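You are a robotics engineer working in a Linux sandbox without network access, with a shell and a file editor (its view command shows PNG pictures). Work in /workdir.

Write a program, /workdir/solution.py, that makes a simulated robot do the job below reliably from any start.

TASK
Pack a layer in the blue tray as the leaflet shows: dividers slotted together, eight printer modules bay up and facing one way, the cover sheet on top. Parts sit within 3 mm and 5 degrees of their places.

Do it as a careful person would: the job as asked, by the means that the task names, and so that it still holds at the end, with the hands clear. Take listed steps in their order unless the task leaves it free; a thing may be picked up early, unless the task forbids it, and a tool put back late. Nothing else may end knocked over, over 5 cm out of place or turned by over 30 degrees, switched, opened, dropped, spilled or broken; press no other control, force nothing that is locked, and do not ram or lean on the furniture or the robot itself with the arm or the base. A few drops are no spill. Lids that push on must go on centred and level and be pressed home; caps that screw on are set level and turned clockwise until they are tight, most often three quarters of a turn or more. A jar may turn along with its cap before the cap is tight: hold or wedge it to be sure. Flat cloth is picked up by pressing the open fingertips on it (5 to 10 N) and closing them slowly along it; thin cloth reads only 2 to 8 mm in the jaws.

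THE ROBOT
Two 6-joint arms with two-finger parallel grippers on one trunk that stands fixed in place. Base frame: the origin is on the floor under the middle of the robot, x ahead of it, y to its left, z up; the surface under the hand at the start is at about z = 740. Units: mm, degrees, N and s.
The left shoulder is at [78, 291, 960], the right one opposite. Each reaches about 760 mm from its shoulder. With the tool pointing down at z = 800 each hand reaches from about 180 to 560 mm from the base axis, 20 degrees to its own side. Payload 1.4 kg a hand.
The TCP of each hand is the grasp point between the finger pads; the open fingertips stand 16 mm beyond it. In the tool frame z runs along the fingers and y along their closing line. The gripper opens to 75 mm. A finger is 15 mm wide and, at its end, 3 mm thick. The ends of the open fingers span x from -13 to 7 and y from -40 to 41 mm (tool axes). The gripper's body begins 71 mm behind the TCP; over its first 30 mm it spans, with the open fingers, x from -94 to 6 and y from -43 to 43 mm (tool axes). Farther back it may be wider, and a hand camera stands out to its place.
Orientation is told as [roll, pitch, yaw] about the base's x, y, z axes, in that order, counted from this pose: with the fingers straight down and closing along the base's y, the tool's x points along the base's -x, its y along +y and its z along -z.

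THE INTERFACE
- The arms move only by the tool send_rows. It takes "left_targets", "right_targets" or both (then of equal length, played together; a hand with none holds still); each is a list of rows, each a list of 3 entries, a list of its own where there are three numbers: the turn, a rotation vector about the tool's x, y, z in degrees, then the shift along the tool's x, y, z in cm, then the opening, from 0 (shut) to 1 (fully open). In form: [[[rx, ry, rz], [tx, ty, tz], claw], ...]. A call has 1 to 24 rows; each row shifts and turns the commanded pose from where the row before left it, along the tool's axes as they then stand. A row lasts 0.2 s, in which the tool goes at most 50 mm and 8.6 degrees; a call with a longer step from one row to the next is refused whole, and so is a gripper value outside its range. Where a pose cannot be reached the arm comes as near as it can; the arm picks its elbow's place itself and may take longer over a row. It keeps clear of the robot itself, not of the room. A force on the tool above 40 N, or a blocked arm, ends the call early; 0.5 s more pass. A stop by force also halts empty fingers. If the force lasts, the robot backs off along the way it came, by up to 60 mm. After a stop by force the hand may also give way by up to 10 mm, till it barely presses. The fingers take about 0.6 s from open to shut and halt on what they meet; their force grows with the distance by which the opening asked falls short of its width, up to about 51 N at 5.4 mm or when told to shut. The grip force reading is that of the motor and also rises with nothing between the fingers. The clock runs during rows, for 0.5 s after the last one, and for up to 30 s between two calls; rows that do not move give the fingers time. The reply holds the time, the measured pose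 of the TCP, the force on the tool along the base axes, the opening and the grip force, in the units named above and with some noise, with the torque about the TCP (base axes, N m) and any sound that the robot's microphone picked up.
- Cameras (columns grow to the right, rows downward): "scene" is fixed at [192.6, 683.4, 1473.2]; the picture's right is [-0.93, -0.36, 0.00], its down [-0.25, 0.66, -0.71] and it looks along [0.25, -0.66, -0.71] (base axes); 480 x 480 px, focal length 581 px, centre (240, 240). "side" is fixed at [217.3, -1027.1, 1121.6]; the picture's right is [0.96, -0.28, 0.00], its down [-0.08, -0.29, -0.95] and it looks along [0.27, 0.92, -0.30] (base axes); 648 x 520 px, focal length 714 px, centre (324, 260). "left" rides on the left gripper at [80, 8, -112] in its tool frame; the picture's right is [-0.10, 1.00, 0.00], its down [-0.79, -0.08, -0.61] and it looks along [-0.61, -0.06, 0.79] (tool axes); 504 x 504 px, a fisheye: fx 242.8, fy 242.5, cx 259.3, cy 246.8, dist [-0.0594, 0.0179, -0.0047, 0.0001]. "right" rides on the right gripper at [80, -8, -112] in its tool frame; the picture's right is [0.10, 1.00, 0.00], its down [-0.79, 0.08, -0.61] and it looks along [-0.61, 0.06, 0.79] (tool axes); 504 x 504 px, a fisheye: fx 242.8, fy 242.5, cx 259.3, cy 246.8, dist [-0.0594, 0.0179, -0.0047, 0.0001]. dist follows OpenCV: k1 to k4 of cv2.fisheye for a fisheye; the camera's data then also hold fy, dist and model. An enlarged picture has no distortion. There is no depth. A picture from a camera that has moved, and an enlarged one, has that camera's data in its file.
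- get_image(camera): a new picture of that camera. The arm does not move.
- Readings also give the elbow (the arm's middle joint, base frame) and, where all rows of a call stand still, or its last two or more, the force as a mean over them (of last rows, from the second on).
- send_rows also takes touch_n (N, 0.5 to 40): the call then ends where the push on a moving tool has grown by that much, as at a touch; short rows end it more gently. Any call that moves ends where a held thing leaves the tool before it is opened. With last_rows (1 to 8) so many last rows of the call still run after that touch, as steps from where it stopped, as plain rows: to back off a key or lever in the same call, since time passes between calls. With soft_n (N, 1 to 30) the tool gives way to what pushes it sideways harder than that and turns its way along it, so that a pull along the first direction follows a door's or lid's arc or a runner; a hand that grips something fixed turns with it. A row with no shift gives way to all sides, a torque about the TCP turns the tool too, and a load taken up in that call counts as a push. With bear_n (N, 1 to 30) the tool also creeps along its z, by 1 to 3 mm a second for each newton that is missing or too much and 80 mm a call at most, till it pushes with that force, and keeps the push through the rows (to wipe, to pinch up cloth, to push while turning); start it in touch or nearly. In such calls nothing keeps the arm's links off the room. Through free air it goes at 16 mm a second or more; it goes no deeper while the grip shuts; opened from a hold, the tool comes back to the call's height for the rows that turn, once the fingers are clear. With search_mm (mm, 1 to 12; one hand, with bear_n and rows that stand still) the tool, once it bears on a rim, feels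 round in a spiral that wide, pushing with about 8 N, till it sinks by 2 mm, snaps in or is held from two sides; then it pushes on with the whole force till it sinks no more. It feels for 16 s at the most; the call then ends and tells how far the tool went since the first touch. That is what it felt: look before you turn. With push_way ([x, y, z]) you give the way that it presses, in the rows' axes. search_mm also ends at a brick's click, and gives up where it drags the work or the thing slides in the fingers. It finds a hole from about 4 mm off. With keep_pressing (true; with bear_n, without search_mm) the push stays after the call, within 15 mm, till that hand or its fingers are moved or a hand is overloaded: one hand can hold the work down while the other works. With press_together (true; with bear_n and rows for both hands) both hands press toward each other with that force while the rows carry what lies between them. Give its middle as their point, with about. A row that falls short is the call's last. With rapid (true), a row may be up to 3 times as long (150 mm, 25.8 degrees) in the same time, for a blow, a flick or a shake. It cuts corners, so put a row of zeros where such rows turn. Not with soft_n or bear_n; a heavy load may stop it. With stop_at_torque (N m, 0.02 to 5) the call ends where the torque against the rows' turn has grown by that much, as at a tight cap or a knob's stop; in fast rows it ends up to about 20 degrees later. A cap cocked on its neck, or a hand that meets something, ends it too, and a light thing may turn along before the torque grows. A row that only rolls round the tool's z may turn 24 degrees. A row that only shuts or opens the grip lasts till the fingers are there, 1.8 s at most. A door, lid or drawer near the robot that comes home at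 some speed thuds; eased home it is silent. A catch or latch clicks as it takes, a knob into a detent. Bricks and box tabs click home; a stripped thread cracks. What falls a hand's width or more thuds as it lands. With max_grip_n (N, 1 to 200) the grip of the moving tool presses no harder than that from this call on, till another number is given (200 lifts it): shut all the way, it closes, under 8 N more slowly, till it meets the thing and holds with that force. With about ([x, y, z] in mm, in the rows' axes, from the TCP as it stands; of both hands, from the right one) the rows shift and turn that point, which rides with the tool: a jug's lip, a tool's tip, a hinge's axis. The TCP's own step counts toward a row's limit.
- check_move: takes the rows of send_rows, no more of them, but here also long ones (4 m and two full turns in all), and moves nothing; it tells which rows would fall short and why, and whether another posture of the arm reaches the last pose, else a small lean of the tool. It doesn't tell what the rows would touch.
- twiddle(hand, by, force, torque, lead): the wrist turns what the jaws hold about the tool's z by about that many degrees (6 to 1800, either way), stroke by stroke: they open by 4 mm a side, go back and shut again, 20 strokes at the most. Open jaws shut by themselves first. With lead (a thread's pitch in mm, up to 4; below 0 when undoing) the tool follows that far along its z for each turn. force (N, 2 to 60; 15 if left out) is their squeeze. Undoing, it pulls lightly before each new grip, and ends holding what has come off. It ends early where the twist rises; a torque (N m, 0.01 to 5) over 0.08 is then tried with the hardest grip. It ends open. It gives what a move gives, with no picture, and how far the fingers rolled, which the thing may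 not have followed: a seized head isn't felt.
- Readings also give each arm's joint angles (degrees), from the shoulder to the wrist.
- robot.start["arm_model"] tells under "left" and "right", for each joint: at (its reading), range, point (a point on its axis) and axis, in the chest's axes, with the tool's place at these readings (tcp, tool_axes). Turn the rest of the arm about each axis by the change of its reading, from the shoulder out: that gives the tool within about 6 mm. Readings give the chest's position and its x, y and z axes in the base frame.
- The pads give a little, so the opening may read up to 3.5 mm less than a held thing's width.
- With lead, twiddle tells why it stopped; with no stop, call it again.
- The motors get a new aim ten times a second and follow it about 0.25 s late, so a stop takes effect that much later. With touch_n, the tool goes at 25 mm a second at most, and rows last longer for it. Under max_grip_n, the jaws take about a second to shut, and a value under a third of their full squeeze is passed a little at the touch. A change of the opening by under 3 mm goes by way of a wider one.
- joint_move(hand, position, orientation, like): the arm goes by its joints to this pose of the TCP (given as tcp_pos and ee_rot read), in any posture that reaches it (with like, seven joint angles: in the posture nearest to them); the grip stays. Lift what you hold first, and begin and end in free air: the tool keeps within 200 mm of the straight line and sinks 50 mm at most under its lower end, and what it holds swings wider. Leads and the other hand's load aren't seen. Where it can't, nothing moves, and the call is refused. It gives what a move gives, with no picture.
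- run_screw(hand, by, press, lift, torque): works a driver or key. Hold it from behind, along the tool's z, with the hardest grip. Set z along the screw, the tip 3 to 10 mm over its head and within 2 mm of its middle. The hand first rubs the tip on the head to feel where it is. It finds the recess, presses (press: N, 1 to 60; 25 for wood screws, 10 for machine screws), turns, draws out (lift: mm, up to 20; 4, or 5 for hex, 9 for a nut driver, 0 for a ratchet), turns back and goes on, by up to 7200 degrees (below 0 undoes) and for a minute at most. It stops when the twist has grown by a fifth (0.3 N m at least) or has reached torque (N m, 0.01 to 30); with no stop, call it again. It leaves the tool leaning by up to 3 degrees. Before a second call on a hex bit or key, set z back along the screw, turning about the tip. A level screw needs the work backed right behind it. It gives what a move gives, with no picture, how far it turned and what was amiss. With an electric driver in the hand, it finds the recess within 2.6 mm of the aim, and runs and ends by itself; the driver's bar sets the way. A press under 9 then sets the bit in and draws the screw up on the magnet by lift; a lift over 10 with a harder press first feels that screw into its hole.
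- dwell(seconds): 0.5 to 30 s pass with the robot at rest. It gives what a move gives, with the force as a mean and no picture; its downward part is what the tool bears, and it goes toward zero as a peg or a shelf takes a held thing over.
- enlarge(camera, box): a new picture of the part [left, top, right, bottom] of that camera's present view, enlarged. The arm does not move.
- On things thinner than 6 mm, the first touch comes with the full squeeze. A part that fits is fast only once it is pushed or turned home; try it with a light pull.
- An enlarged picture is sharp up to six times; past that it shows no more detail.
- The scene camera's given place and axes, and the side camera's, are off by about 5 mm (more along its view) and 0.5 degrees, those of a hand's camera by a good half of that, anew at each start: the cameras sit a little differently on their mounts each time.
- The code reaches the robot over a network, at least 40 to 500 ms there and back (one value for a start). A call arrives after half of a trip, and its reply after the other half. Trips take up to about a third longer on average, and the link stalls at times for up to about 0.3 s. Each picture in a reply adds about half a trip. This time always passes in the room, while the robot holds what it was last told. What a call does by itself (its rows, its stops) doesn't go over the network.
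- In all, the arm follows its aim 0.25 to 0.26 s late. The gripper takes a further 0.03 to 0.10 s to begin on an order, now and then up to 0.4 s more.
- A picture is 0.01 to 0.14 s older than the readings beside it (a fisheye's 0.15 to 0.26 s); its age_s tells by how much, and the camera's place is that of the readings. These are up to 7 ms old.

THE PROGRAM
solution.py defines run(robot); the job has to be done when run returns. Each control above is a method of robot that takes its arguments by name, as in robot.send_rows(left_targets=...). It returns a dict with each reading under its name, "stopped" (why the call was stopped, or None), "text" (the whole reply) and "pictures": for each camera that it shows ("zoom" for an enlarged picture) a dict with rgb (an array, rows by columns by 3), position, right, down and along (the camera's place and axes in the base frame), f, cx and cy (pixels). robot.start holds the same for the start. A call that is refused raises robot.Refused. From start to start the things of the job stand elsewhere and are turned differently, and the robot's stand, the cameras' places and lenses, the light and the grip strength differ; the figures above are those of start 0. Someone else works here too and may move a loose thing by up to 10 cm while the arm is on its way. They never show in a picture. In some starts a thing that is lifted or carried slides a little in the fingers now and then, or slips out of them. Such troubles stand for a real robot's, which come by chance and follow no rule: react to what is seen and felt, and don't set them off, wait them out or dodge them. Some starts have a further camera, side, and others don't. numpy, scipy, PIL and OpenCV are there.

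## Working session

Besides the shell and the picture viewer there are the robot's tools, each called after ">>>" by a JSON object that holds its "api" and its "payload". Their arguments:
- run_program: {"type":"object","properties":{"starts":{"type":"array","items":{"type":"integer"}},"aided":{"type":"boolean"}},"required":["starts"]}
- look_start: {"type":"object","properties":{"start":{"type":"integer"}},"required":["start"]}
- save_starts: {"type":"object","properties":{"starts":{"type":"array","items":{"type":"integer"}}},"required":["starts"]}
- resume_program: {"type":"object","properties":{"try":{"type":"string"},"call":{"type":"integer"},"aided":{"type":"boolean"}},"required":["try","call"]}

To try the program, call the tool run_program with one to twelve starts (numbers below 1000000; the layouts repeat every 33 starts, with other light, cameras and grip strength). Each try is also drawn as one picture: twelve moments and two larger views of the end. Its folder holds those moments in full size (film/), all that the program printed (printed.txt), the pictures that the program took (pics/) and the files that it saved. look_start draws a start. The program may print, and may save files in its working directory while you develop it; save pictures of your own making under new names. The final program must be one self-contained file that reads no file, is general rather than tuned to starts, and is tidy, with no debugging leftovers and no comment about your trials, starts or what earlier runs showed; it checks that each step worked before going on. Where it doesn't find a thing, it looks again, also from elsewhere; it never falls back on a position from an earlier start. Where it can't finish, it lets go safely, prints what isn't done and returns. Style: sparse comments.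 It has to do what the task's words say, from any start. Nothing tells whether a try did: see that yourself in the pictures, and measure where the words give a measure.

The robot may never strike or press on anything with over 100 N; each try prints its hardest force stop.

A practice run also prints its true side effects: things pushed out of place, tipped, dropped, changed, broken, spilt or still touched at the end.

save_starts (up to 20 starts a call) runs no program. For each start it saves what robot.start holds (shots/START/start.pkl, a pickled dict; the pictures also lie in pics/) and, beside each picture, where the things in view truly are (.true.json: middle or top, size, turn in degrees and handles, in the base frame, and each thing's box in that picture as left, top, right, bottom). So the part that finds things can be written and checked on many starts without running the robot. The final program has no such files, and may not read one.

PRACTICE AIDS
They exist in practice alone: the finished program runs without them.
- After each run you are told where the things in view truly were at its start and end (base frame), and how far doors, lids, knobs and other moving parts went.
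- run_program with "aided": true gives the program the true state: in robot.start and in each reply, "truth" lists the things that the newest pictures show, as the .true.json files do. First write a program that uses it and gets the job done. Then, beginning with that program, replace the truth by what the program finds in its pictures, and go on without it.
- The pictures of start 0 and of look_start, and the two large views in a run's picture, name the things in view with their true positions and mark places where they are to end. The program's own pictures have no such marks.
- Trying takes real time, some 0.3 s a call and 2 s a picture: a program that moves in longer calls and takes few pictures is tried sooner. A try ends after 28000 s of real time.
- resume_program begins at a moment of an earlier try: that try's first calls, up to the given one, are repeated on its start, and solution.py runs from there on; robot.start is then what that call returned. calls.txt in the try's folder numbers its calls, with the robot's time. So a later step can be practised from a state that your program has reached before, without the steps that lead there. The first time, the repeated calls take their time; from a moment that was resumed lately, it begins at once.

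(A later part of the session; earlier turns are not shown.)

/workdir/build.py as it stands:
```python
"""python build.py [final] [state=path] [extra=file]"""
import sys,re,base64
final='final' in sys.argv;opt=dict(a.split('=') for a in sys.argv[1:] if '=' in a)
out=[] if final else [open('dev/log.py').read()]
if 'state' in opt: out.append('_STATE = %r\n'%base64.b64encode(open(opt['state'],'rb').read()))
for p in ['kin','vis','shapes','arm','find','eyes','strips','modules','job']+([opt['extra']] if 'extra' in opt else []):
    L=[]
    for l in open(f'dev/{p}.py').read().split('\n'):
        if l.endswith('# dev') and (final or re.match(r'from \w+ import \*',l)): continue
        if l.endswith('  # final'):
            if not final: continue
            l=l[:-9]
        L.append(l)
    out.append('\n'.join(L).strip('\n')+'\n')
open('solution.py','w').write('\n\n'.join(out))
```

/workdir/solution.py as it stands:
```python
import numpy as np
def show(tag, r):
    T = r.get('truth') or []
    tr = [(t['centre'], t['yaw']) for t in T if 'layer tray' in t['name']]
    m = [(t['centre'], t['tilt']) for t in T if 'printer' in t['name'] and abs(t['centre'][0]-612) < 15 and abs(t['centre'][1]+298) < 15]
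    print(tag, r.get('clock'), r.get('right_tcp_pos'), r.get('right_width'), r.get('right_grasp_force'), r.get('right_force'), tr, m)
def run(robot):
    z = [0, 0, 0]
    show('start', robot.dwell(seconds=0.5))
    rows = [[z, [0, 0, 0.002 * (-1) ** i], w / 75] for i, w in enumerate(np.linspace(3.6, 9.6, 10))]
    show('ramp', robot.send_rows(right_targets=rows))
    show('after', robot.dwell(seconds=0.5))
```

```bash
cd /workdir; cat dev/strips.py dev/x9.py dev/x4.py
```

```text
from eyes import *  # dev

RIM, SEAT = 22.5, 15.0
SEATS = [frame([0, 0, SEAT])] + [frame([x, 0, SEAT], rz(90)) for x in (0, 82, -82)]
STRIP_IN_HAND = (3, 0.4, 2, 1, 1.5, 0.3)
PINCH_GAUGE = gauge(TIPS, (2.5, 1.2, 1.5, 1.5, 1.5, 0.7))


class Dividers(Scene):
    """Slots the dividers into the tray."""

    def __init__(self, robot):
        super().__init__(robot)
        self.rack, self.shove_left = None, 41.0

    def find_rack(self):
        self.rack = Body(RACK, self.tray.pose @ frame([0, -165, 0]))
        strips = [Body(SHORT if i else LONG, frame([0, 45 - 30 * i, 16]), self.rack) for i in range(4)]
        self.things = [b for b in self.things if b.shape not in (RACK, LONG, SHORT)] + [self.rack] + strips
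        self.look_for(self.right, self.rack, TABLE + 13, "rack")
        note("rack", versus(self.rack, "rack"))  # dev

    def plan_divider(self, strip, seat, shove=(0, 0, 0), pull=(0, 0, 0)):
        """The best (merit, grip, lean in the rack) for a divider, were the rack shoved and the tray pulled so."""
        arm, best = self.right, (-99.0, None, 0)
        spots = (0, -41, 41, -62, 62) if strip.shape is LONG else (-22,)
        for x, tilt, flip in itertools.product(spots, range(-20, 45, 5), (0, 180)):
            grip = frame(R=rz(flip)) @ pinch([x, 0, 1], 0, tilt)
            ends = [frame(pull) @ self.tray.pose @ seat @ frame(R=rz(turned)) @ grip for turned in (0, 180)]
            there = max(comfort(arm, T, lifted(T, 45)) for T in ends)
            for lean in (0, 5, -5, 9, -9, 13, -13) if there > 4 else ():
                T = frame(shove) @ strip.world @ frame(R=rx(lean)) @ grip
                room = min(there, comfort(arm, T, lifted(T, 60)))
                merit = 3 * min(room, 10) + 0.5 * min(room, 25) - 0.25 * abs(tilt - 5) - 0.08 * abs(x + 20) - abs(lean)
                if room > 4 and merit > best[0]:
                    best = merit, grip, lean
                if room >= min(there, 12):
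                    break
        return best

    def slide(self, arm, shift):
        """Drags what the fingers hold over the table, aiming beyond by what the wrist gives."""
        goal, lead = frame(shift) @ arm.pose, np.zeros(3)
        for _ in range(3):
            arm.line(frame(lead) @ goal, step=4, free=False)
            left = (goal[:3, 3] - arm.pose[:3, 3]) * [1, 1, 0]
            note("slide", shift, left)  # dev
            if np.linalg.norm(left) < 4:
                break
            lead = np.clip(lead + left, -25, 25)

    def draw_tray(self):
        """Draws the tray nearer by its wall, where the long divider's seat is beyond the arm's reach."""
        arm, strip = self.right, next(b for b in self.things if b.shape is LONG)
        way = (root("right") - self.tray.pose[:3, 3]) * [1, 1, 0]
        way /= np.linalg.norm(way)
        pull = next((d for d in range(0, 36, 5) if self.plan_divider(strip, SEATS[0], pull=d * way)[0] > 20), 36)
        note("pull", pull)  # dev
        if not pull:
            return
        grips = [frame([x, -70, 0], rz(flip)) @ pinch([0, 0, 13], 0, tilt) for x in (25, 45) for flip in (0, 180) for tilt in (0, 15)]
        grip = max(grips, key=lambda G: comfort(arm, self.tray.pose @ G, lifted(self.tray.pose @ G, 50)))
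        arm.jaws(24)
        arm.travel(arm.above(self.tray.pose @ grip))
        if not self.relocate(arm, self.tray, TABLE + 22):
            raise Trouble("the tray was lost from sight")
        arm.line(lifted(self.tray.pose @ grip, 16), self.tray.pose @ grip, step=8)
        arm.jaws(0)
        before = arm.pose
        if arm.width > 1:
            self.slide(arm, max(pull, 15) * way)
        self.tray.pose = level(arm.pose @ inv(before) @ self.tray.pose, TABLE)
        arm.follow([arm.q], free=False)
        arm.jaws(20)
        arm.line(lifted(arm.pose, 25), free=False)

    def needed_shove(self):
        """How far the rack has to go from the stand for its last divider to come within reach."""
        last = [b for b in self.things if b.on is self.rack][-1]
        shove = 0
        while shove < self.shove_left and self.plan_divider(last, SEATS[-1], shove=(shove, 0, 0))[0] < 22:
            shove += 6
        return min(shove, self.shove_left)

    def pick_divider(self, strip, seat):
        """Pinches a divider and draws it out of the rack."""
        arm, rack = self.right, self.rack
        arm.jaws(OPENING)
        for attempt in range(4):
            _, grip, lean = self.plan_divider(strip, seat)
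            if grip is None:
                self.look_for(arm, rack, TABLE + 13, "rack")
                raise Trouble("a divider is out of reach")
            taken, before = frame(R=rx(lean)) @ grip, rack.pose
            arm.travel(lifted(strip.world @ taken, 60))
            if not self.relocate(arm, rack, TABLE + 13):
                self.look_for(arm, rack, TABLE + 13, "rack")
            elif np.linalg.norm(untwist(inv(before) @ rack.pose)) < 10 and comfort(arm, strip.world @ taken) > 3.5:
                break
        else:
            raise Trouble("the rack does not stay in view")
        arm.jaws(22)
        arm.line(lifted(strip.world @ taken, 18))
        self.study([arm.picture()], {rack: flat(2, 0.7), strip: flat(0.7, 0.3), arm.hand: HAND_SIGMA}, FINE, "strip")
        if strip.shares[1] < 0.5:
            raise Trouble("a divider is not in its slot")
        arm.line(strip.world @ taken, step=6)
        arm.trim(strip.world @ taken, PINCH_GAUGE)
        arm.jaws(0)
        x, _, z, _, pitch, _ = untwist(inv(strip.world @ taken) @ arm.pose)
        note("gripped", arm.width, lean, untwist(inv(strip.world @ taken) @ arm.pose))  # dev
        if not 1.0 < arm.width < 6:
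            raise Trouble("a divider was missed")
        arm.grasp(strip, inv(grip @ twist([x, 0, z, 0, pitch, 0])))
        shove = self.needed_shove() if strip.shape is SHORT and any(b.on is rack for b in self.things) else 0
        if shove > 3:
            before, self.shove_left = arm.pose, self.shove_left - shove
            self.slide(arm, np.array([shove, 0, 0]))
            moved = (arm.pose - before)[:3, 3] * [1, 1, 0]
            self.shove_left += shove - moved[0]
            rack.pose, arm.taken_at = frame(moved) @ rack.pose, arm.pose
        arm.line(strip.world @ lifted(inv(strip.pose), 16), step=6, free=False)

    def both_views(self, body):
        return [self.right.picture(), self.left.picture(np.vstack([self.tray.corners, body.corners]))]

    def watch_divider(self, strip, seat, radii=FINE, tag=""):
        """The strip's lower corners, from their places on the rim above the seat, as both cameras show them."""
        views = self.both_views(strip)
        free = {self.tray: flat(3, 1), self.right.hand: HAND_SIGMA, self.left.hand: WATCHER_SIGMA, strip: STRIP_IN_HAND}
        self.study(views, free, radii, tag)
        if strip.score < 0.5:
            slides = [strip.pose @ twist([x, 0, 0, 0, pitch, 0]) for x in (0, 14, -14) for pitch in (0, 4, -4)]
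            self.choose(views, strip, slides, {**free, strip: (6, 0.4, 5, 1, 4, 0.3)}, (12,) + NEAR, strip.score, 0.7, "slid")
        if min(self.tray.shares[1], strip.shares[1]) < 0.5:
            raise Trouble("the divider or the tray was lost from sight")
        note("   ends", tag, self.ends(strip, seat).ravel(), self.tray.shares, strip.shares)  # dev
        return self.ends(strip, seat)

    def ends(self, strip, seat):
        corners = box(strip.shape.bounds[[0, -1], 0], (0,), (-11,))
        return apply(inv(self.tray.pose @ seat) @ strip.world, corners) - corners - [0, 0, RIM - SEAT + 11]

    def swing(self, strip, seat, joint=1):
        """How the strip's lower corners move, in the seat's axes, per degree of a joint."""
        motion = adjoint(inv(strip.pose)) @ self.right.response()[:, joint]
        corners = box(strip.shape.bounds[[0, -1], 0], (0,), (-11,))
        axes = (inv(self.tray.pose @ seat) @ strip.world)[:3, :3]
        return (motion[:3] + np.cross(np.radians(motion[3:]), corners)) @ axes.T

    def dip(self, strip, seat, end, depth):
        """Lowers an end between its ribs by the shoulder alone, whose path has no scatter, wagging it a little."""
        arm, wag = self.right, min(1.2 / abs(self.swing(strip, seat, 5)[end, 1]), 1.3)
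        for attempt in range(2):
            height, rate = self.ends(strip, seat)[end, 2], -self.swing(strip, seat)[end, 2]
            heights = np.linspace(min(height, 1.0), -depth - 2 * attempt, 10)
            arm.follow([arm.q + [0, (height - h) / rate, 0, 0, 0, wag * s]
                        for h, s in zip(heights, (0, 1, 1, -1, -1, 1, 1, -1, -1, 0))], free=False)
            ends = self.watch_divider(strip, seat, NEAR, "dip")[:end + 1]
            if np.abs(ends[:, 1]).max() > 2.5 or ends[0, 0] > 2.8 or ends[end, 2] > 0 > ends[0, 0] + 0.3:
                return False
            if ends[:, 2].max() < -3.2:
                return True
        return False

    def enter_near(self, strip, seat, inset):
        """Tilts the strip and dips its near end between the ribs, inset from the wall."""
        arm, half, hover = self.right, strip.shape.bounds[-1, 0], 3.0
        corner, pitch = frame([-half, 0, -11]), math.degrees(5.5 / half)
        for attempt in range(5):
            motion = self.swing(strip, seat)[0]
            slant = motion[:2] / motion[2]
            place = frame([inset - half + (hover + 1) * slant[0], hover * slant[1], RIM - SEAT + hover], ry(-pitch))
            goal = self.tray.pose @ seat @ place @ inv(corner) @ inv(strip.pose)
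            scale = gauge(strip.pose @ corner @ frame(R=ry(pitch)), (0.8, 0.7, 1.6, 2.5, pitch / 6, pitch / 10), slant)
            note("   steer", inset, slant, scale @ untwist(inv(arm.pose) @ goal))  # dev
            if attempt and np.abs(scale @ untwist(inv(arm.pose) @ goal)).max() < 1.3:
                break
            arm.trim(goal, scale)
            self.watch_divider(strip, seat, tag="steer")
        return self.dip(strip, seat, 0, 7.0)

    def enter_far(self, strip, seat):
        """Slides the near end up to the wall, brings the far end over its ribs, and dips it."""
        half = strip.shape.bounds[-1, 0]
        for attempt in range(4):
            (near, far), motion = self.ends(strip, seat), self.swing(strip, seat)
            slant = motion[1, :2] / motion[1, 2]
            gap, aside = np.array([near[0], far[1]]) - slant * far[2]
            push = gap + 1.8 if gap > (0.3 if attempt else -0.8) else 0.0
            if push == 0 and abs(aside) < 1.0 and far[2] > 0:
                break
            rise = np.clip(far[2], 2, 5) - far[2]
            tolerance = np.array([0.9, 0.5, 1.3, 2.5, 35 / half, 25 / half])
            turns = np.degrees([0, -(rise + 0.5 * (near[2] + 6)), -aside + slant[1] * rise]) / (2 * half)
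            miss = np.r_[-push, -aside, rise, turns] / tolerance
            self.right.nudge(miss, gauge(strip.pose @ frame([half, 0, -11]), tolerance, slant), free=False)
            if self.watch_divider(strip, seat, tag="align")[0, 2] > -2:
                return False
        return self.dip(strip, seat, 1, 8.0)

    def post_watcher(self, place, azimuth):
        """Brings the left camera to where it sees the tray's ends and a place in it from the side."""
        for elevation in (38, 50, 30):
            self.vantage(self.left, place[:3, 3], 380, elevation, azimuth, beside=True)
            self.left.picture()
            view = self.left.picture(self.tray.corners, 0.1)
            if self.choose([view], self.tray, [self.tray.pose], {self.tray: flat(3, 1), self.left.hand: WATCHER_SIGMA}, WIDE, 0.4):
                return
        self.look_for(self.left, self.tray, TABLE + 22, "tray")
        raise Trouble("the tray was lost from sight")

    def seat_divider(self, strip, seat):
        arm, inset = self.right, 1.1
        for attempt in range(3):
            turns = [seat @ frame(R=rz(a)) for a in (0, 180)]
            seat, before = max(turns, key=lambda S: comfort(arm, self.tray.pose @ S @ inv(strip.pose))), self.tray.pose
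            arm.travel(self.tray.pose @ seat @ frame([0, 0, 36]) @ inv(strip.pose))
            if not self.relocate(arm, self.tray, TABLE + 22, least=0.2) or self.tray.shares[1] < 0.6:
                self.look_for(arm, self.tray, TABLE + 22, "tray")
            elif np.linalg.norm(untwist(inv(before) @ self.tray.pose)) < 15:
                break
        self.post_watcher(self.tray.pose @ seat, 138 if strip.shape is LONG else 120)
        if self.swing(strip, seat)[:, 0].mean() > 0:
            seat, strip.pose = seat @ frame(R=rz(180)), strip.pose @ frame(R=rz(180))
        for attempt in range(8):
            self.watch_divider(strip, seat, NEAR, "over")
            if not self.enter_near(strip, seat, inset):
                x, y, z = self.ends(strip, seat)[0]
                inset += 0.9 if z > -1.5 and x < 1.5 else -0.7 if x > 2.5 else 0
                note("TRY", NAMES[id(strip.shape)][0] + "0")  # dev
            elif self.enter_far(strip, seat):
                arm.line(self.tray.pose @ seat @ frame([0, 0, -2.5]) @ inv(strip.pose), step=3, free=False)
                ends = self.watch_divider(strip, seat, NEAR, "down") + [0, 0, RIM - SEAT + 11]
                note("TRY", NAMES[id(strip.shape)][0] + "2")  # dev
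                if np.abs(ends).max() < 2.5:
                    return seat
            else: note("TRY", NAMES[id(strip.shape)][0] + "1")  # dev
            arm.line(lifted(arm.pose, 7 - self.ends(strip, seat)[:, 2].min()), step=5, free=False)
        raise Trouble("a divider does not go in")

    def place_divider(self, index):
        arm = self.right
        if arm.held is None:
            strips = [b for b in self.things if b.on is self.rack and b.shape is (SHORT if index else LONG)]
            if not strips:
                raise Trouble("a divider is missing from the rack")
            self.pick_divider(strips[0], SEATS[index])
        strip = arm.held
        seat = self.seat_divider(strip, SEATS[index])
        arm.release(16, self.tray)
        strip.pose = seat
        arm.line(lifted(arm.pose, 30), step=8, free=False)
        note("left", in_tray("divider"))  # dev
def run(robot):
    import time
    job = Job(robot); arm = job.right
    for a in job.arms: a.sync()
    for base in (pointing([540, -330, 830], 0, 10), pointing([450, -100, 830], -80, 10)):
        arm.travel(base)
        for d, step in (((0, 0, 14), 5), ((0, 0, 25), 12), ((0, 0, -24), 6), ((0, 3, 0), 12), ((-30, 0, 40), 12), ((30, -80, -40), 30)):
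            arm.line(frame(d) @ arm.pose, step=step, free=False)
            ims = []
            for i in range(7):
                ims.append(robot.enlarge(camera='right', box=[180, 40, 330, 50])['pictures']['zoom'])
                if i > 2: time.sleep(0.25)
            g = [cv2.cvtColor(np.asarray(p['rgb']), cv2.COLOR_RGB2GRAY).astype(np.float32) for p in ims]
            w = cv2.createHanningWindow(g[0].shape[::-1], cv2.CV_32F)
            print(d, ' '.join('%.1f,%.1f' % tuple(np.array(cv2.phaseCorrelate(g[-1].copy(), x.copy(), w)[0]) * 200 / ims[0]['f']) for x in g[:-1]))
import sys;sys.path.insert(0,'/workdir/dev')
from layouts import layout
from modules import *
for s in range(33):
    L=layout(s);out=[]
    for t in L('printer module'):
        c=np.array(t['centre']);r=min(np.hypot(*(c-root(k))[:2]) for k in('left','right'))
        if c[1]>-300 and r>640: out.append('(%d,%d) r%d yaw %d rel %d tilt %d'%(c[0],c[1],r,t['yaw'],wrap(t['yaw']-math.degrees(math.atan2(c[1]-300,c[0]-60))),t['tilt']))
    print(s,out)
print('reach of the tip at z 763 (radius from the root)')
for yaw in (0,30,60,90,120,150,180):
  row=[]
  for tilt,lean in ((0,0),(30,0),(49,0),(-30,0),(-49,0),(0,30),(0,45),(0,60),(0,70),(20,60),(40,45),(40,60)):
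    best=0
    for sg in (1,-1):
      for r in range(850,500,-3):
        T=pinch([60+r,300,763],yaw,tilt,sg*lean)
        if margin(ik('left',T))>3.5: best=max(best,r);break
    row.append(best)
  print(yaw,row)
```

```bash
cd /workdir; cp -r dev dev_v5; python build.py extra=x9 && python -c "import ast;ast.parse(open('solution.py').read());print('ok')"
```

```text
ok
```

>>> {"api": "run_program", "payload": {"starts": [151,149,154,132], "aided": true}}

```text
start 151: the program ran to its end; ended at 59 s after 100 calls; force stops 0; side effects: none; picture: runs/030_start151/film.png
truly, at the start (base frame, mm): blue layer tray middle [504.0, -300.0, 751.0], turned -85.0 degrees; long divider middle [390.0, -280.0, 756.0], turned -90.0 degrees; short divider middle [360.0, -280.0, 756.0], turned -90.0 degrees; short divider middle [330.0, -280.0, 756.0], turned -90.0 degrees; short divider middle [300.0, -280.0, 756.0], turned -90.0 degrees; finished printer module middle [308.0, 85.0, 759.0], turned 100.0 degrees; finished printer module middle [304.0, -155.0, 756.0], turned 101.0 degrees; finished printer module middle [568.0, 141.0, 760.0], turned -33.0 degrees; finished printer module middle [365.0, -34.0, 759.0], turned 114.0 degrees; finished printer module middle [511.0, -1.0, 759.0], turned -9.0 degrees; finished printer module middle [346.0, 199.0, 756.0], turned -171.0 degrees; finished printer module middle [759.0, 57.0, 756.0], turned 127.0 degrees; finished printer module middle [621.0, -23.0, 760.0], turned -158.0 degrees; cover sheet middle [448.0, -608.0, 776.0], turned 8.0 degrees; power lead middle [354.0, 400.0, 743.0]; network lead middle [355.0, 290.0, 743.0]
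truly, at the end (base frame, mm): blue layer tray middle [504.0, -300.0, 751.0], turned -85.0 degrees; long divider middle [390.0, -280.0, 756.0], turned -90.0 degrees; short divider middle [360.0, -280.0, 756.0], turned -90.0 degrees; short divider middle [330.0, -280.0, 756.0], turned -90.0 degrees; short divider middle [300.0, -280.0, 756.0], turned -90.0 degrees; finished printer module middle [308.0, 85.0, 759.0], turned 100.0 degrees; finished printer module middle [304.0, -155.0, 756.0], turned 101.0 degrees; finished printer module middle [568.0, 141.0, 760.0], turned -33.0 degrees; finished printer module middle [365.0, -34.0, 759.0], turned 114.0 degrees; finished printer module middle [511.0, -1.0, 759.0], turned -9.0 degrees; finished printer module middle [346.0, 199.0, 756.0], turned -171.0 degrees; finished printer module middle [759.0, 57.0, 756.0], turned 127.0 degrees; finished printer module middle [621.0, -23.0, 760.0], turned -158.0 degrees; cover sheet middle [448.0, -608.0, 776.0], turned 8.0 degrees; divider rack middle [345.0, -280.0, 746.0], turned -90.0 degrees; power lead middle [354.0, 400.0, 743.0]
(0, 0, 14) -0.0,0.4 -0.0,0.1 -0.0,0.1 -0.0,0.1 -0.0,0.1 -0.0,0.0
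(0, 0, 25) 0.0,0.0 0.0,0.0 0.0,0.0 0.0,0.0 0.0,0.0 0.0,-0.0
(0, 0, -24) 0.0,0.0 0.0,0.0 0.0,0.0 0.0,0.0 0.0,0.0 0.0,0.0
(0, 3, 0) -0.0,0.3 -0.0,0.2 -0.0,0.2 -0.0,0.1 0.0,0.1 0.0,0.0
(-30, 0, 40) -0.1,0.0 -0.1,0.0 -0.0,0.0 -0.0,0.0 -0.0,0.0 -0.0,0.0
(30, -80, -40) 0.0,-0.0 0.0,-0.0 0.0,-0.0 -0.0,-0.0 0.0,-0.0 -0.0,-0.0
(0, 0, 14) 0.1,-0.1 0.1,-0.1 0.1,-0.1 0.1,-0.0 0.0,-0.0 0.0,0.0
(0, 0, 25) -0.0,-0.0 -0.0,-0.0 -0.0,-0.0 -0.0,-0.0 -0.0,-0.0 -0.0,-0.0
(0, 0, -24) 2.9,-0.4 -0.1,0.0 -0.1,-0.0 -0.0,-0.0 -0.0,-0.0 -0.0,-0.0
(0, 3, 0) -0.1,-0.1 0.0,-0.0 0.0,-0.0 0.0,-0.0 0.0,-0.0 0.0,-0.0
(-30, 0, 40) -0.1,-0.0 -0.1,-0.0 -0.1,-0.0 -0.1,-0.0 -0.0,-0.0 -0.0,-0.0
(30, -80, -40) 0.2,-0.1 0.2,-0.1 0.2,-0.1 0.1,-0.1 0.1,-0.0 0.0,-0.0

start 149: the program ran to its end; ended at 65 s after 100 calls; force stops 0; side effects: none; picture: runs/030_start149/film.png
truly, at the start (base frame, mm): blue layer tray middle [608.0, -263.0, 751.0], turned 97.0 degrees; long divider middle [458.0, -277.0, 756.0], turned -99.0 degrees; short divider middle [428.0, -273.0, 756.0], turned -99.0 degrees; short divider middle [398.0, -268.0, 756.0], turned -99.0 degrees; short divider middle [369.0, -263.0, 756.0], turned -99.0 degrees; finished printer module middle [355.0, 159.0, 759.0], turned 177.0 degrees; finished printer module middle [379.0, 34.0, 759.0], turned -93.0 degrees; finished printer module middle [625.0, 260.0, 756.0], turned -145.0 degrees; finished printer module middle [467.0, 34.0, 759.0], turned -89.0 degrees; finished printer module middle [360.0, -129.0, 756.0], turned 43.0 degrees; finished printer module middle [496.0, 187.0, 758.0], turned 123.0 degrees; finished printer module middle [611.0, 102.0, 759.0], turned -52.0 degrees; finished printer module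 middle [744.0, 99.0, 756.0], turned 168.0 degrees; cover sheet middle [608.0, -561.0, 776.0], turned 1.0 degrees; power lead middle [404.0, 450.0, 743.0]; network lead middle [405.0, 340.0, 743.0]
truly, at the end (base frame, mm): blue layer tray middle [608.0, -263.0, 751.0], turned 97.0 degrees; long divider middle [458.0, -277.0, 756.0], turned -99.0 degrees; short divider middle [428.0, -273.0, 756.0], turned -99.0 degrees; short divider middle [398.0, -268.0, 756.0], turned -99.0 degrees; short divider middle [369.0, -263.0, 756.0], turned -99.0 degrees; finished printer module middle [355.0, 159.0, 759.0], turned 177.0 degrees; finished printer module middle [379.0, 34.0, 759.0], turned -93.0 degrees; finished printer module middle [625.0, 260.0, 756.0], turned -145.0 degrees; finished printer module middle [467.0, 34.0, 759.0], turned -89.0 degrees; finished printer module middle [360.0, -129.0, 756.0], turned 43.0 degrees; finished printer module middle [496.0, 187.0, 758.0], turned 123.0 degrees; finished printer module middle [611.0, 102.0, 759.0], turned -52.0 degrees; finished printer module middle [744.0, 99.0, 756.0], turned 168.0 degrees; cover sheet middle [608.0, -561.0, 776.0], turned 1.0 degrees; divider rack middle [413.0, -270.0, 746.0], turned -99.0 degrees; power lead middle [404.0, 450.0, 743.0]
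(0, 0, 14) 0.0,-1.6 -0.1,0.2 -0.1,0.2 -0.0,0.2 -0.0,0.1 -0.0,0.1
(0, 0, 25) -0.0,-0.0 -0.0,-0.0 -0.0,-0.0 -0.0,-0.0 -0.0,0.0 -0.0,-0.0
(0, 0, -24) -0.0,0.1 -0.0,0.1 -0.0,0.1 -0.0,0.1 -0.0,0.0 -0.0,0.0
(0, 3, 0) 0.0,0.1 0.0,0.0 0.0,0.0 0.0,0.0 0.0,0.0 0.0,0.0
(-30, 0, 40) 0.0,0.2 0.0,0.1 0.0,0.1 -0.0,0.1 0.0,0.0 0.0,0.0
(30, -80, -40) 0.0,0.1 0.0,0.1 0.0,0.1 0.0,0.1 0.0,0.0 0.0,0.0
(0, 0, 14) -0.0,0.0 -0.0,0.0 -0.0,0.0 -0.0,0.0 -0.0,0.0 -0.0,0.0
(0, 0, 25) 0.2,-0.1 0.1,-0.1 0.1,-0.1 0.1,-0.1 0.1,-0.0 0.0,-0.0
(0, 0, -24) -0.1,0.1 -0.1,0.2 -0.1,0.1 -0.1,0.1 -0.1,0.1 -0.0,0.0
(0, 3, 0) 0.2,-0.2 0.2,-0.1 0.1,-0.1 0.2,-0.1 0.1,-0.1 0.1,-0.0
(-30, 0, 40) -0.0,-0.1 -0.0,-0.1 -0.0,-0.1 -0.0,-0.0 -0.0,-0.0 -0.0,-0.0
(30, -80, -40) 0.1,-0.0 0.1,-0.0 0.1,-0.0 0.0,-0.0 0.0,-0.0 0.0,-0.0

start 154: the program ran to its end; ended at 56 s after 101 calls; force stops 0; side effects: none; picture: runs/030_start154/film.png
truly, at the start (base frame, mm): blue layer tray middle [431.0, -206.0, 751.0], turned -76.0 degrees; long divider middle [290.0, -180.0, 756.0], turned -90.0 degrees; short divider middle [260.0, -180.0, 756.0], turned -90.0 degrees; short divider middle [230.0, -180.0, 756.0], turned -90.0 degrees; short divider middle [200.0, -180.0, 756.0], turned -90.0 degrees; finished printer module middle [227.0, 295.0, 756.0], turned 126.0 degrees; finished printer module middle [228.0, 83.0, 759.0], turned -93.0 degrees; finished printer module middle [317.0, 184.0, 759.0], turned -88.0 degrees; finished printer module middle [316.0, 82.0, 759.0], turned -90.0 degrees; finished printer module middle [474.0, 323.0, 756.0], turned -171.0 degrees; finished printer module middle [550.0, 114.0, 758.0], turned 165.0 degrees; finished printer module middle [415.0, 183.0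, 759.0], turned 36.0 degrees; finished printer module middle [215.0, -31.0, 756.0], turned -155.0 degrees; cover sheet middle [317.0, -516.0, 776.0], turned -9.0 degrees; feed card middle [359.0, 132.0, 741.0], turned -91.0 degrees; divider rack middle [245.0, -180.0, 746.0], turned -90.0 degrees
truly, at the end (base frame, mm): blue layer tray middle [431.0, -206.0, 751.0], turned -76.0 degrees; long divider middle [290.0, -180.0, 756.0], turned -90.0 degrees; short divider middle [260.0, -180.0, 756.0], turned -90.0 degrees; short divider middle [230.0, -180.0, 756.0], turned -90.0 degrees; short divider middle [200.0, -180.0, 756.0], turned -90.0 degrees; finished printer module middle [227.0, 295.0, 756.0], turned 126.0 degrees; finished printer module middle [228.0, 83.0, 759.0], turned -93.0 degrees; finished printer module middle [317.0, 184.0, 759.0], turned -88.0 degrees; finished printer module middle [316.0, 82.0, 759.0], turned -90.0 degrees; finished printer module middle [474.0, 323.0, 756.0], turned -171.0 degrees; finished printer module middle [550.0, 114.0, 758.0], turned 165.0 degrees; finished printer module middle [415.0, 183.0, 759.0], turned 36.0 degrees; finished printer module middle [215.0, -31.0, 756.0], turned -155.0 degrees; cover sheet middle [317.0, -516.0, 776.0], turned -9.0 degrees; divider rack middle [245.0, -180.0, 746.0], turned -90.0 degrees; power plug middle [354.0, 474.0, 746.0], turned -90.0 degrees
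(0, 0, 14) -0.0,0.1 -0.0,0.1 -0.0,0.1 -0.0,0.1 -0.0,0.1 -0.0,0.0
(0, 0, 25) -0.3,-0.7 -0.3,-0.5 -0.3,-0.7 -0.1,-0.1 -0.0,0.1 -0.0,0.0
(0, 0, -24) 0.1,1.5 -0.0,0.1 -0.0,-0.1 -0.0,-0.1 -0.0,-0.0 -0.0,-0.0
(0, 3, 0) 0.0,-0.8 -0.0,-0.3 -0.0,-0.3 -0.0,-0.3 0.0,-0.3 0.0,0.0
(-30, 0, 40) 0.0,0.1 -0.0,0.0 0.0,0.0 -0.0,0.0 -0.0,0.0 -0.0,0.0
(30, -80, -40) 0.0,0.0 0.0,0.0 -0.0,0.0 -0.0,0.0 0.0,0.0 -0.0,-0.0
(0, 0, 14) 0.0,-0.0 -0.0,-0.0 -0.0,-0.0 -0.0,-0.0 -0.0,-0.0 0.0,0.0
(0, 0, 25) 0.0,-0.1 0.0,-0.0 0.0,-0.0 0.0,-0.0 0.0,-0.0 -0.0,-0.0
(0, 0, -24) 0.0,0.0 0.0,0.0 0.0,0.0 0.0,0.0 0.0,0.0 0.0,0.0
(0, 3, 0) 0.2,-0.0 0.2,-0.0 0.2,0.0 0.2,-0.0 0.0,-0.0 -0.0,-0.0
(-30, 0, 40) -0.2,0.0 -0.0,0.0 -0.0,0.0 -0.0,0.0 -0.0,0.0 0.0,0.0
(30, -80, -40) -0.0,0.0 0.0,0.0 0.0,-0.0 0.0,-0.2 0.0,0.0 0.0,0.0

start 132: the program ran to its end; ended at 62 s after 100 calls; force stops 0; side effects: none; picture: runs/030_start132/film.png
truly, at the start (base frame, mm): blue layer tray middle [477.0, -142.0, 751.0], turned 96.0 degrees; long divider middle [355.0, -94.0, 756.0], turned -85.0 degrees; short divider middle [325.0, -96.0, 756.0], turned -85.0 degrees; short divider middle [296.0, -99.0, 756.0], turned -85.0 degrees; short divider middle [266.0, -101.0, 756.0], turned -85.0 degrees; finished printer module middle [241.0, 207.0, 760.0], turned 35.0 degrees; finished printer module middle [273.0, 86.0, 760.0], turned 97.0 degrees; finished printer module middle [348.0, 255.0, 759.0], turned 116.0 degrees; finished printer module middle [451.0, 100.0, 759.0], turned -11.0 degrees; finished printer module middle [455.0, 236.0, 759.0], turned -94.0 degrees; finished printer module middle [488.0, 339.0, 756.0], turned 4.0 degrees; finished printer module middle [607.0, 341.0, 756.0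], turned 75.0 degrees; finished printer module middle [733.0, 141.0, 756.0], turned 114.0 degrees; cover sheet middle [374.0, -471.0, 776.0], turned 7.0 degrees; feed card middle [410.0, 185.0, 741.0], turned -90.0 degrees; divider rack middle [310.0, -97.0, 746.0], turned -85.0 degrees
truly, at the end (base frame, mm): blue layer tray middle [477.0, -142.0, 751.0], turned 96.0 degrees; long divider middle [355.0, -94.0, 756.0], turned -85.0 degrees; short divider middle [325.0, -96.0, 756.0], turned -85.0 degrees; short divider middle [296.0, -99.0, 756.0], turned -85.0 degrees; short divider middle [266.0, -101.0, 756.0], turned -85.0 degrees; finished printer module middle [241.0, 207.0, 760.0], turned 35.0 degrees; finished printer module middle [273.0, 86.0, 760.0], turned 97.0 degrees; finished printer module middle [348.0, 255.0, 759.0], turned 116.0 degrees; finished printer module middle [451.0, 100.0, 759.0], turned -11.0 degrees; finished printer module middle [455.0, 236.0, 759.0], turned -94.0 degrees; finished printer module middle [488.0, 339.0, 756.0], turned 4.0 degrees; finished printer module middle [607.0, 341.0, 756.0], turned 75.0 degrees; finished printer module middle [733.0, 141.0, 756.0], turned 114.0 degrees; cover sheet middle [374.0, -471.0, 776.0], turned 7.0 degrees; divider rack middle [310.0, -97.0, 746.0], turned -85.0 degrees; feed card middle [410.0, 185.0, 741.0], turned -90.0 degrees
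(0, 0, 14) 0.1,0.1 0.0,0.0 0.1,0.0 0.1,0.0 0.0,0.0 0.0,0.0
(0, 0, 25) 0.1,0.1 0.0,0.1 0.0,0.1 0.0,0.1 0.0,0.0 0.0,0.0
(0, 0, -24) 0.0,-0.0 0.0,-0.0 0.0,-0.0 0.0,-0.0 0.0,-0.0 0.0,-0.0
(0, 3, 0) 0.0,0.2 0.0,0.1 0.1,0.1 0.0,0.1 0.0,0.0 0.0,0.0
(-30, 0, 40) 0.0,0.1 -0.0,0.1 -0.0,0.1 0.0,0.1 -0.0,0.0 -0.0,0.0
(30, -80, -40) 0.0,0.1 -0.0,0.0 0.0,0.1 -0.0,0.0 -0.0,0.0 -0.0,-0.0
(0, 0, 14) -0.1,0.0 -0.1,0.0 -0.1,0.0 -0.1,0.0 -0.0,0.0 -0.0,-0.0
(0, 0, 25) -0.0,0.0 -0.0,-0.0 -0.0,0.0 -0.0,0.0 -0.0,0.0 0.0,0.0
(0, 0, -24) 0.1,0.0 0.0,-0.0 0.0,0.0 0.0,0.0 0.0,-0.0 0.0,-0.0
(0, 3, 0) 0.1,-0.2 0.1,-0.1 0.1,-0.1 0.1,-0.1 0.1,-0.1 0.0,-0.0
(-30, 0, 40) 0.1,0.0 0.1,0.0 0.1,0.0 0.1,0.0 0.0,-0.0 0.0,-0.0
(30, -80, -40) -0.1,0.1 -0.1,0.0 -0.1,0.1 -0.1,0.0 -0.0,0.0 -0.0,0.0
```

```bash
cd /workdir; cat dev/mock.py dev/plan0.py dev/layouts.py dev/dbg.py dev/x5.py; python dev/x4.py; grep -h TROUBLE runs/020_*/log.txt | sed 's/.*TROUBLE //; s/([0-9,]*)//' | sort | uniq -c
```

```text
"""Kinematic stand-in for the robot with ray-cast pictures; catches coding errors only."""
import sys,pickle,os;sys.path.insert(0,'/workdir/dev');sys.path.insert(0,'/workdir')
import numpy as np,cv2,importlib
import solution as S
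from layouts import layout
COL=np.array([[61,120,133],[110,140,200],[45,45,48],[200,165,120],[230,230,230],[70,70,70]],np.float32)
HOLLOW=S.Shape([(S.box((31*s,34.5*s),(-29,25),(-16,11)),2) for s in(-1,1)]+[(S.box((-31,31),(-29,-27.4),(-5,11)),2),(S.box((-31,31),(11,24.6),(-8,13.7)),2)],5)
class Refused(Exception):pass
class Mock:
    Refused=Refused
    def __init__(s,n):
        s.start=pickle.load(open(f'/workdir/shots/{n}/start.pkl','rb'));L=layout(n);s.B=[]
        s.q={k:S.read_joints(k,s.start) for k in('left','right')};s.w={'left':75.,'right':75.};s.t=0;s.held={}
        s.T={k:S.fk(k,q) for k,q in s.q.items()}
        for name,sh,dz in(('layer tray',S.TRAY,-11),('long div',S.LONG,0),('short div',S.SHORT,0),('printer module',S.MODULE,0),('cover sheet',S.COVER,.5)):
            for t in L(name): s.B.append([sh,S.frame(np.add(t['centre'],[0,0,dz]),S.rz(t['yaw'])@S.rx(-t['tilt']))])
        t=L('long div')[0];s.B.append([S.RACK,S.facing(S.frame([*t['centre'][:2],740],S.rz(t['yaw'])),[1,0])@S.frame([0,-45,0])])
    def true(s,k):
        q=s.q[k];return S.fk(k,q+np.hstack([np.eye(6),np.diag(S.gravity_torque(k,q)),np.zeros((6,12))])@S.MODEL_MEAN)
    def reply(s):
        r=dict(stopped=None,text='',clock=s.t,pictures={})
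        for k,q in s.q.items():
            T=S.fk(k,q);g=-1. if k=='left' else 1.
            r[k+'_tcp_pos']=T[:3,3];r[k+'_ee_rot']=S.Rotation.from_matrix(T[:3,:3]@S.DOWN).as_euler('xyz',degrees=True)
            r[k+'_joint angles']=[g*q[0],q[1],0,q[2],q[3],90-g*q[4],-g*q[5]];r[k+'_width']=s.w[k];r[k+'_force']=[0,0,0];r[k+'_grasp_force']=0
        return r
    def joint_move(s,hand,position,orientation):
        s.T[hand]=S.rpy_frame(position,orientation);return s.reply()
    def send_rows(s,**a):
        for k in('left','right'):
            for r,t,c in a.get(k+'_targets',[]):
                s.T[k]=s.T[k]@S.frame(np.array(t)*10,S.turn(r));aim=S.ik(k,s.T[k]);s.t+=.2
                if aim is None: print('mock: aim out of reach');continue
                s.q[k]=np.clip(s.q[k],aim-S.FRICTION,aim+S.FRICTION);H=s.true(k)
                if k in s.held:
                    b,G,w=s.held[k];b[1]=H@G
                    if c*75>w: del s.held[k]
                if k not in s.held:
                    w0,s.w[k]=s.w[k],c*75
                    if c*75<w0:
                        ys=np.arange(-w0/2,w0/2,.25);P=S.apply(H,[(x,y,z) for y in ys for x in(-4,4) for z in(11,12.5)])
                        for b in s.B:
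                            i=((HOLLOW if b[0] is S.MODULE else b[0]).distance(S.apply(S.inv(b[1]),P))<0).reshape(-1,4).any(1)
                            if i.any() and np.ptp(ys[i])+.25>c*75:
                                s.w[k]=np.ptp(ys[i])+.25;s.held[k]=(b,S.frame([0,-(ys[i].max()+ys[i].min())/2,0])@S.inv(H)@b[1],s.w[k]);break
        s.t+=.6;return s.reply()
    def render(s,k,pic):
        v=S.View(dict(pic,rgb=np.zeros((504,504,3))),None);g=np.stack(np.meshgrid(np.arange(504),np.arange(504)),-1).reshape(-1,2)
        C=S.inv(s.true(k)@S.MOUNTS[k]);P=[(sh,C@T) for sh,T in s.B]+[(S.FINGERS[i],C@s.true(j)@S.frame([0,i*s.w[j]/2,0])) for i in(-1,1) for j in s.q]
        R=v.rays(g);dep,m=S.cast_all(P,R);z=S.apply(S.inv(C),R*np.minimum(dep,1e4)[:,None])[:,2];col=COL[m]*np.where((m==1)&(z<760.8),.7,1)[:,None];pic['rgb']=cv2.GaussianBlur(col.reshape(504,504,3).astype(np.float32),(0,0),.8).astype(np.uint8);return pic
    def get_image(s,camera):
        r=s.reply();r['pictures'][camera]=s.render(camera,dict(s.start['pictures'][camera]));return r
    def enlarge(s,camera,box):
        p=s.start['pictures'][camera];v=S.View(p,None);d=v.rays(np.array([[box[0],(box[1]+box[3])/2],[box[2],(box[1]+box[3])/2]]));x=d[:,:2]/d[:,2:]
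        f=504/(x[1,0]-x[0,0]);r=s.reply();r['pictures']['zoom']=s.render(camera,dict(f=f,cx=-x[0,0]*f,cy=252-x[:,1].mean()*f));return r
if __name__=='__main__':
    d='/workdir/runs/mock_start'+sys.argv[1];os.system(f'rm -rf {d};mkdir -p {d}');os.chdir(d);m=Mock(int(sys.argv[1]))
    def skip(job,i):
        if 5<=i<=8:
            b=[b for b in job.things if b.on is job.rack][0];t=min((t for t in m.B if t[0] is b.shape),key=lambda t:np.linalg.norm(t[1][:3,3]-b.world[:3,3]))
            b.pose,b.on=S.SEATS[i-5],job.tray;t[1]=S.facing(m.B[0][1],[1,0])@b.pose;return True
        if 9<=i<9+int(sys.argv[2]):
            b=job.loose[0];t=min((t for t in m.B if t[0] is b.shape),key=lambda t:np.linalg.norm(t[1][:3,3]-b.world[:3,3]))
            b.pose,b.on=S.CELLS[i-9],job.tray;t[1]=S.facing(m.B[0][1],[1,0])@b.pose;job.packed[i-9]=b;return True
    S.dev_skip=skip;S.run(m);print('time',m.t)
"""Runs the planners on the true layouts, without a robot."""
import sys,time,pickle;sys.path.insert(0,'/workdir/dev')
from layouts import layout
from modules import *
import log,os
os.chdir('/tmp')
class R: pass
def scene(s,cls=Modules):
    r=R();r.start=pickle.load(open(f'/workdir/shots/{s}/start.pkl','rb'));S=cls(r);L=layout(s)
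    t=L('layer tray')[0];S.tray=Body(TRAY,facing(frame([*t['centre'][:2],TABLE],rz(t['yaw'])),[1,0]))
    t=L('long div')[0];T=facing(frame([*t['centre'][:2],TABLE],rz(t['yaw'])),[1,0])
    S.rack=Body(RACK,T@frame([0,-45,0]));S.rack_home=S.rack.pose[:3,3]
    t=L('cover sheet')[0];S.cover=Body(COVER,frame(t['centre'],rz(t['yaw'])))
    S.things=[S.tray,S.rack,S.cover]+[Body(SHORT if i else LONG, frame([0, 45 - 30 * i, 16]), S.rack) for i in range(4)]
    S.things+=[Body(MODULE,frame(t['centre'],rz(t['yaw'])@rx(-t['tilt']*(t['tilt']>15)))) for t in L('printer module') if t['centre'][1]>-300]
    S.floor[:,int((S.rack.pose[0,3]-65+50)/5):]=1
    return S
if __name__=='__main__':
  for s in map(int,sys.argv[1:]):
    t0=time.time();S=scene(s);strips=S.things[3:7]
    way=(root('right')-S.tray.pose[:3,3])*[1,1,0];way/=np.linalg.norm(way)
    pull=next((d for d in range(0,36,5) if S.plan_divider(strips[0],SEATS[0],pull=d*way)[0]>20),36)
    S.tray.pose=frame(pull*way)@S.tray.pose
    out=['pull %d'%pull]
    for i,b in enumerate(strips):
        m,g,lean=S.plan_divider(b,SEATS[i]);out.append('%.0f/%d'%(m,lean));b.pose,b.on=SEATS[i],S.tray
        if i in(1,2):
            sh=S.needed_shove();S.rack.pose=frame([sh,0,0])@S.rack.pose
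            if sh:out.append('shove %d'%sh)
    for i in range(8):
        for k in range(4):
            try: m,p=S.plan_move(i)
            except Trouble as e: out.append('FAIL %s %s'%(e,[b.world[:2,3].round() for b in S.loose]));break
            lean=np.linalg.norm(rotvec((inv(m.grip.held)@m.grip.taken)[:3,:3]))
            out.append('%s%s%s%.0f%s'%(m.arm.side[0],'C' if p.on else 'r',{3.5:'p',15:'h',1.6:'l'}[m.grip.thickness],m.cost,'^%d'%round(lean) if lean>1 else ''))
            m.module.pose,m.module.on=p.pose,p.on
            if p.on: S.packed[i]=m.module;break
        else: out.append('LOOP')
        if i not in S.packed: break
    print(s,*out,'%.0fs'%(time.time()-t0),flush=True)
import json,glob
def layout(s):
    T={}
    for f in glob.glob(f'/workdir/shots/{s}/pics/*.true.json'):
        d=json.load(open(f))
        for t in (d if isinstance(d,list) else d.get('things',d)):
            T[(t['name'],tuple(t.get('centre',[0])))]=t
    return lambda n:[t for k,t in T.items() if n in k[0]]
import sys;sys.path.insert(0,'/workdir/dev');sys.path.insert(0,'/workdir')
import pickle,time,glob,json
from vis import *
from mont import mont
np.set_printoptions(precision=2,suppress=True,linewidth=170)
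import shapes as _sh
SH={v:next(o for o in list(vars(_sh).values())+list(_sh.FINGERS.values()) if id(o)==k) for k,v in _sh.NAMES.items()}
def draw(view,bodies,scale=2,crop=None,gamma=0.8,only=None):
    im=cv2.resize((255*(view.rgb[...,::-1]/255)**gamma).astype(np.uint8),None,fx=scale,fy=scale,interpolation=cv2.INTER_CUBIC)
    placed=[(b.shape,inv(view.camera.world)@b.world) for b in bodies]
    for b,(s,T) in zip(bodies,placed):
        if only is not None and b not in only: continue
        p,uv,n,k,reach=outline(view,b,placed,2000)
        if not len(p): continue
        sh,ok,w=match_edges(view,uv,n,k,np.maximum(1.2*view.f[0]/reach,2))
        good=ok&(np.abs(sh)<np.maximum(1,.6*view.f[0]/reach))
        for u,g in zip(uv,good):
            cv2.circle(im,tuple(((u+.5)*scale*16-8).round().astype(int)),16,(0,255,0) if g else (0,0,255),-1,cv2.LINE_AA,4)
    if crop is not None:
        c=[int(max(0,x)*scale) for x in crop];im=im[c[1]:c[3],c[0]:c[2]]
    return im
def rundir(run):
    if '_' in run and 'start' not in run: run='%03d_start%s'%(int(run.split('_')[0]),run.split('_')[1])
    return '/workdir/runs/'+run
def load(run,n,which='pose'):
    d=pickle.load(open(glob.glob(f'{rundir(run)}/looks/{n:03d}_*.pkl')[0],'rb'))
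    B=[Body(SH.get(b['name']),b[which]) for b in d['bodies']]
    for b,r in zip(B,d['bodies']): b.on=None if r['on'] is None else B[r['on']];b.name=r['name'];b.shaded=r.get('shaded',False)
    d['all']=B;d['drawn']=[b for b,r in zip(B,d['bodies']) if r['drawn']];d['measured']=[b for b,r in zip(B,d['bodies']) if r['measured']]
    d['free']={b:r['sigma'] for b,r in zip(B,d['bodies']) if r['sigma'] is not None}
    d['views']=[View(dict(p,rgb=cv2.imdecode(p['rgb'],1)[...,::-1]),B[p['cam']],p['mat']) for p in d['pics']]
    return d
def refit(d,radii=None): fit(d['views'],d['drawn'],d['measured'],d['free'],radii or d['radii'])
def show(run,ns,cols=3,h=504,out='m.png',scale=2,crop=None,bare=False,which='pose',again=False,view=None,every=False):
    ims=[]
    for n in ns:
        d=load(run,n,'before' if again else which)
        if again: refit(d);print(n,[(b.name,b.shares) for b in d['measured']])
        for i,v in enumerate(d['views']):
            if view is not None and i!=view: continue
            im=draw(v,[] if bare else d['drawn'],scale,crop,only=None if every else d['measured'])
            cv2.putText(im,'%d %s'%(n,d['tag']),(8,34),0,1.1,(0,255,255),2);ims.append(im)
    mont(out,ims,cols,h)
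if __name__=='__main__':
    a=[x for x in sys.argv[2:] if x.isdigit()];o=dict(x.split('=') for x in sys.argv[2:] if '=' in x)
    show(sys.argv[1],[int(x) for x in a],**{k:eval(v) for k,v in o.items()})
import re,sys
for s in (132,135,138,142,145,149,151,154,156,159,161,163):
    L=open(f'/workdir/runs/020_start{s}/log.txt').read().split('\n');out=[];last=None
    for i,l in enumerate(L):
        if 'MOVE' in l: m=l.split();out.append('\n   %s %s %s c%s |'%(m[4][0],m[5],l.split('grip')[1].split()[0],l.split('grip')[1].split()[1][:4]));last=None
        m=re.match(r'\[(\d+) \d+\] look \d+ (held|watch|packed)',l)
        if m and m.group(1)!=last and 'MODULE' in L[i+1]:
            last=m.group(1);v=[float(x) for x in re.findall(r'-?\d+\.\d*',L[i+1])]
            out.append('%s%d(%.0f,%.0f)'%(m.group(2)[0],100*min(v[:2]),sum(x*x for x in v[3:6])**.5,sum(x*x for x in v[6:9])**.5))
    print(s,*out)
0 ['(733,141) r691 yaw 114 rel 127 tilt 0']
1 ['(712,169) r665 yaw 173 rel -175 tilt 0']
2 []
3 ['(720,357) r662 yaw -18 rel -22 tilt 0', '(746,178) r696 yaw -120 rel -109 tilt 0']
4 []
5 []
6 ['(744,95) r714 yaw 11 rel 27 tilt 0']
7 ['(707,308) r647 yaw 122 rel 121 tilt 0']
8 []
9 ['(720,216) r665 yaw 60 rel 67 tilt 0']
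10 ['(768,282) r708 yaw -1 rel 0 tilt 0']
11 ['(696,124) r659 yaw 73 rel 88 tilt 0', '(635,-4) r646 yaw 148 rel 175 tilt 0']
12 ['(706,49) r693 yaw 118 rel 139 tilt 0']
13 ['(758,164) r711 yaw 175 rel -173 tilt 0']
14 []
15 ['(753,37) r741 yaw 55 rel 75 tilt 0', '(746,207) r692 yaw 96 rel 103 tilt 0']
16 []
17 ['(744,99) r712 yaw 168 rel -175 tilt 0']
18 []
19 ['(759,57) r740 yaw 127 rel 146 tilt 0']
20 []
21 []
22 []
23 []
24 ['(689,164) r643 yaw -145 rel -132 tilt 0']
25 []
26 ['(705,238) r647 yaw -166 rel -160 tilt 0']
27 ['(758,32) r747 yaw -51 rel -29 tilt 0']
28 []
29 []
30 ['(712,355) r654 yaw -47 rel -51 tilt 0', '(766,171) r717 yaw -36 rel -25 tilt 0']
31 []
32 []
reach of the tip at z 763 (radius from the root)
0 [0, 622, 700, 0, 0, 0, 0, 0, 0, 0, 604, 547]
30 [0, 610, 676, 0, 0, 544, 565, 580, 589, 634, 691, 679]
60 [508, 574, 607, 0, 0, 616, 661, 694, 703, 721, 733, 745]
90 [529, 523, 0, 508, 0, 661, 715, 751, 763, 754, 718, 754]
120 [0, 0, 0, 601, 619, 0, 715, 748, 760, 727, 640, 703]
150 [0, 0, 0, 0, 0, 0, 0, 0, 0, 0, 0, 0]
180 [0, 0, 0, 0, 0, 0, 0, 0, 0, 0, 0, 0]
     18 fill_cell  a module does not go into its cell
      6 fill_cell  a module does not sit in the fingers as it should
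      5 fill_cell  a module was missed
      3 fill_cell  a module was not where it had been
      6 fill_cell  no module can be brought to its cell
      1 fill_cell  the right arm was stopped: stopped in row 5 (right hand): the held thing left the tool; the commanded pose is now the measured one
     23 fill_cell  the tray was lost from sight
      1 place_cover  the cover or the tray was lost from sight
```

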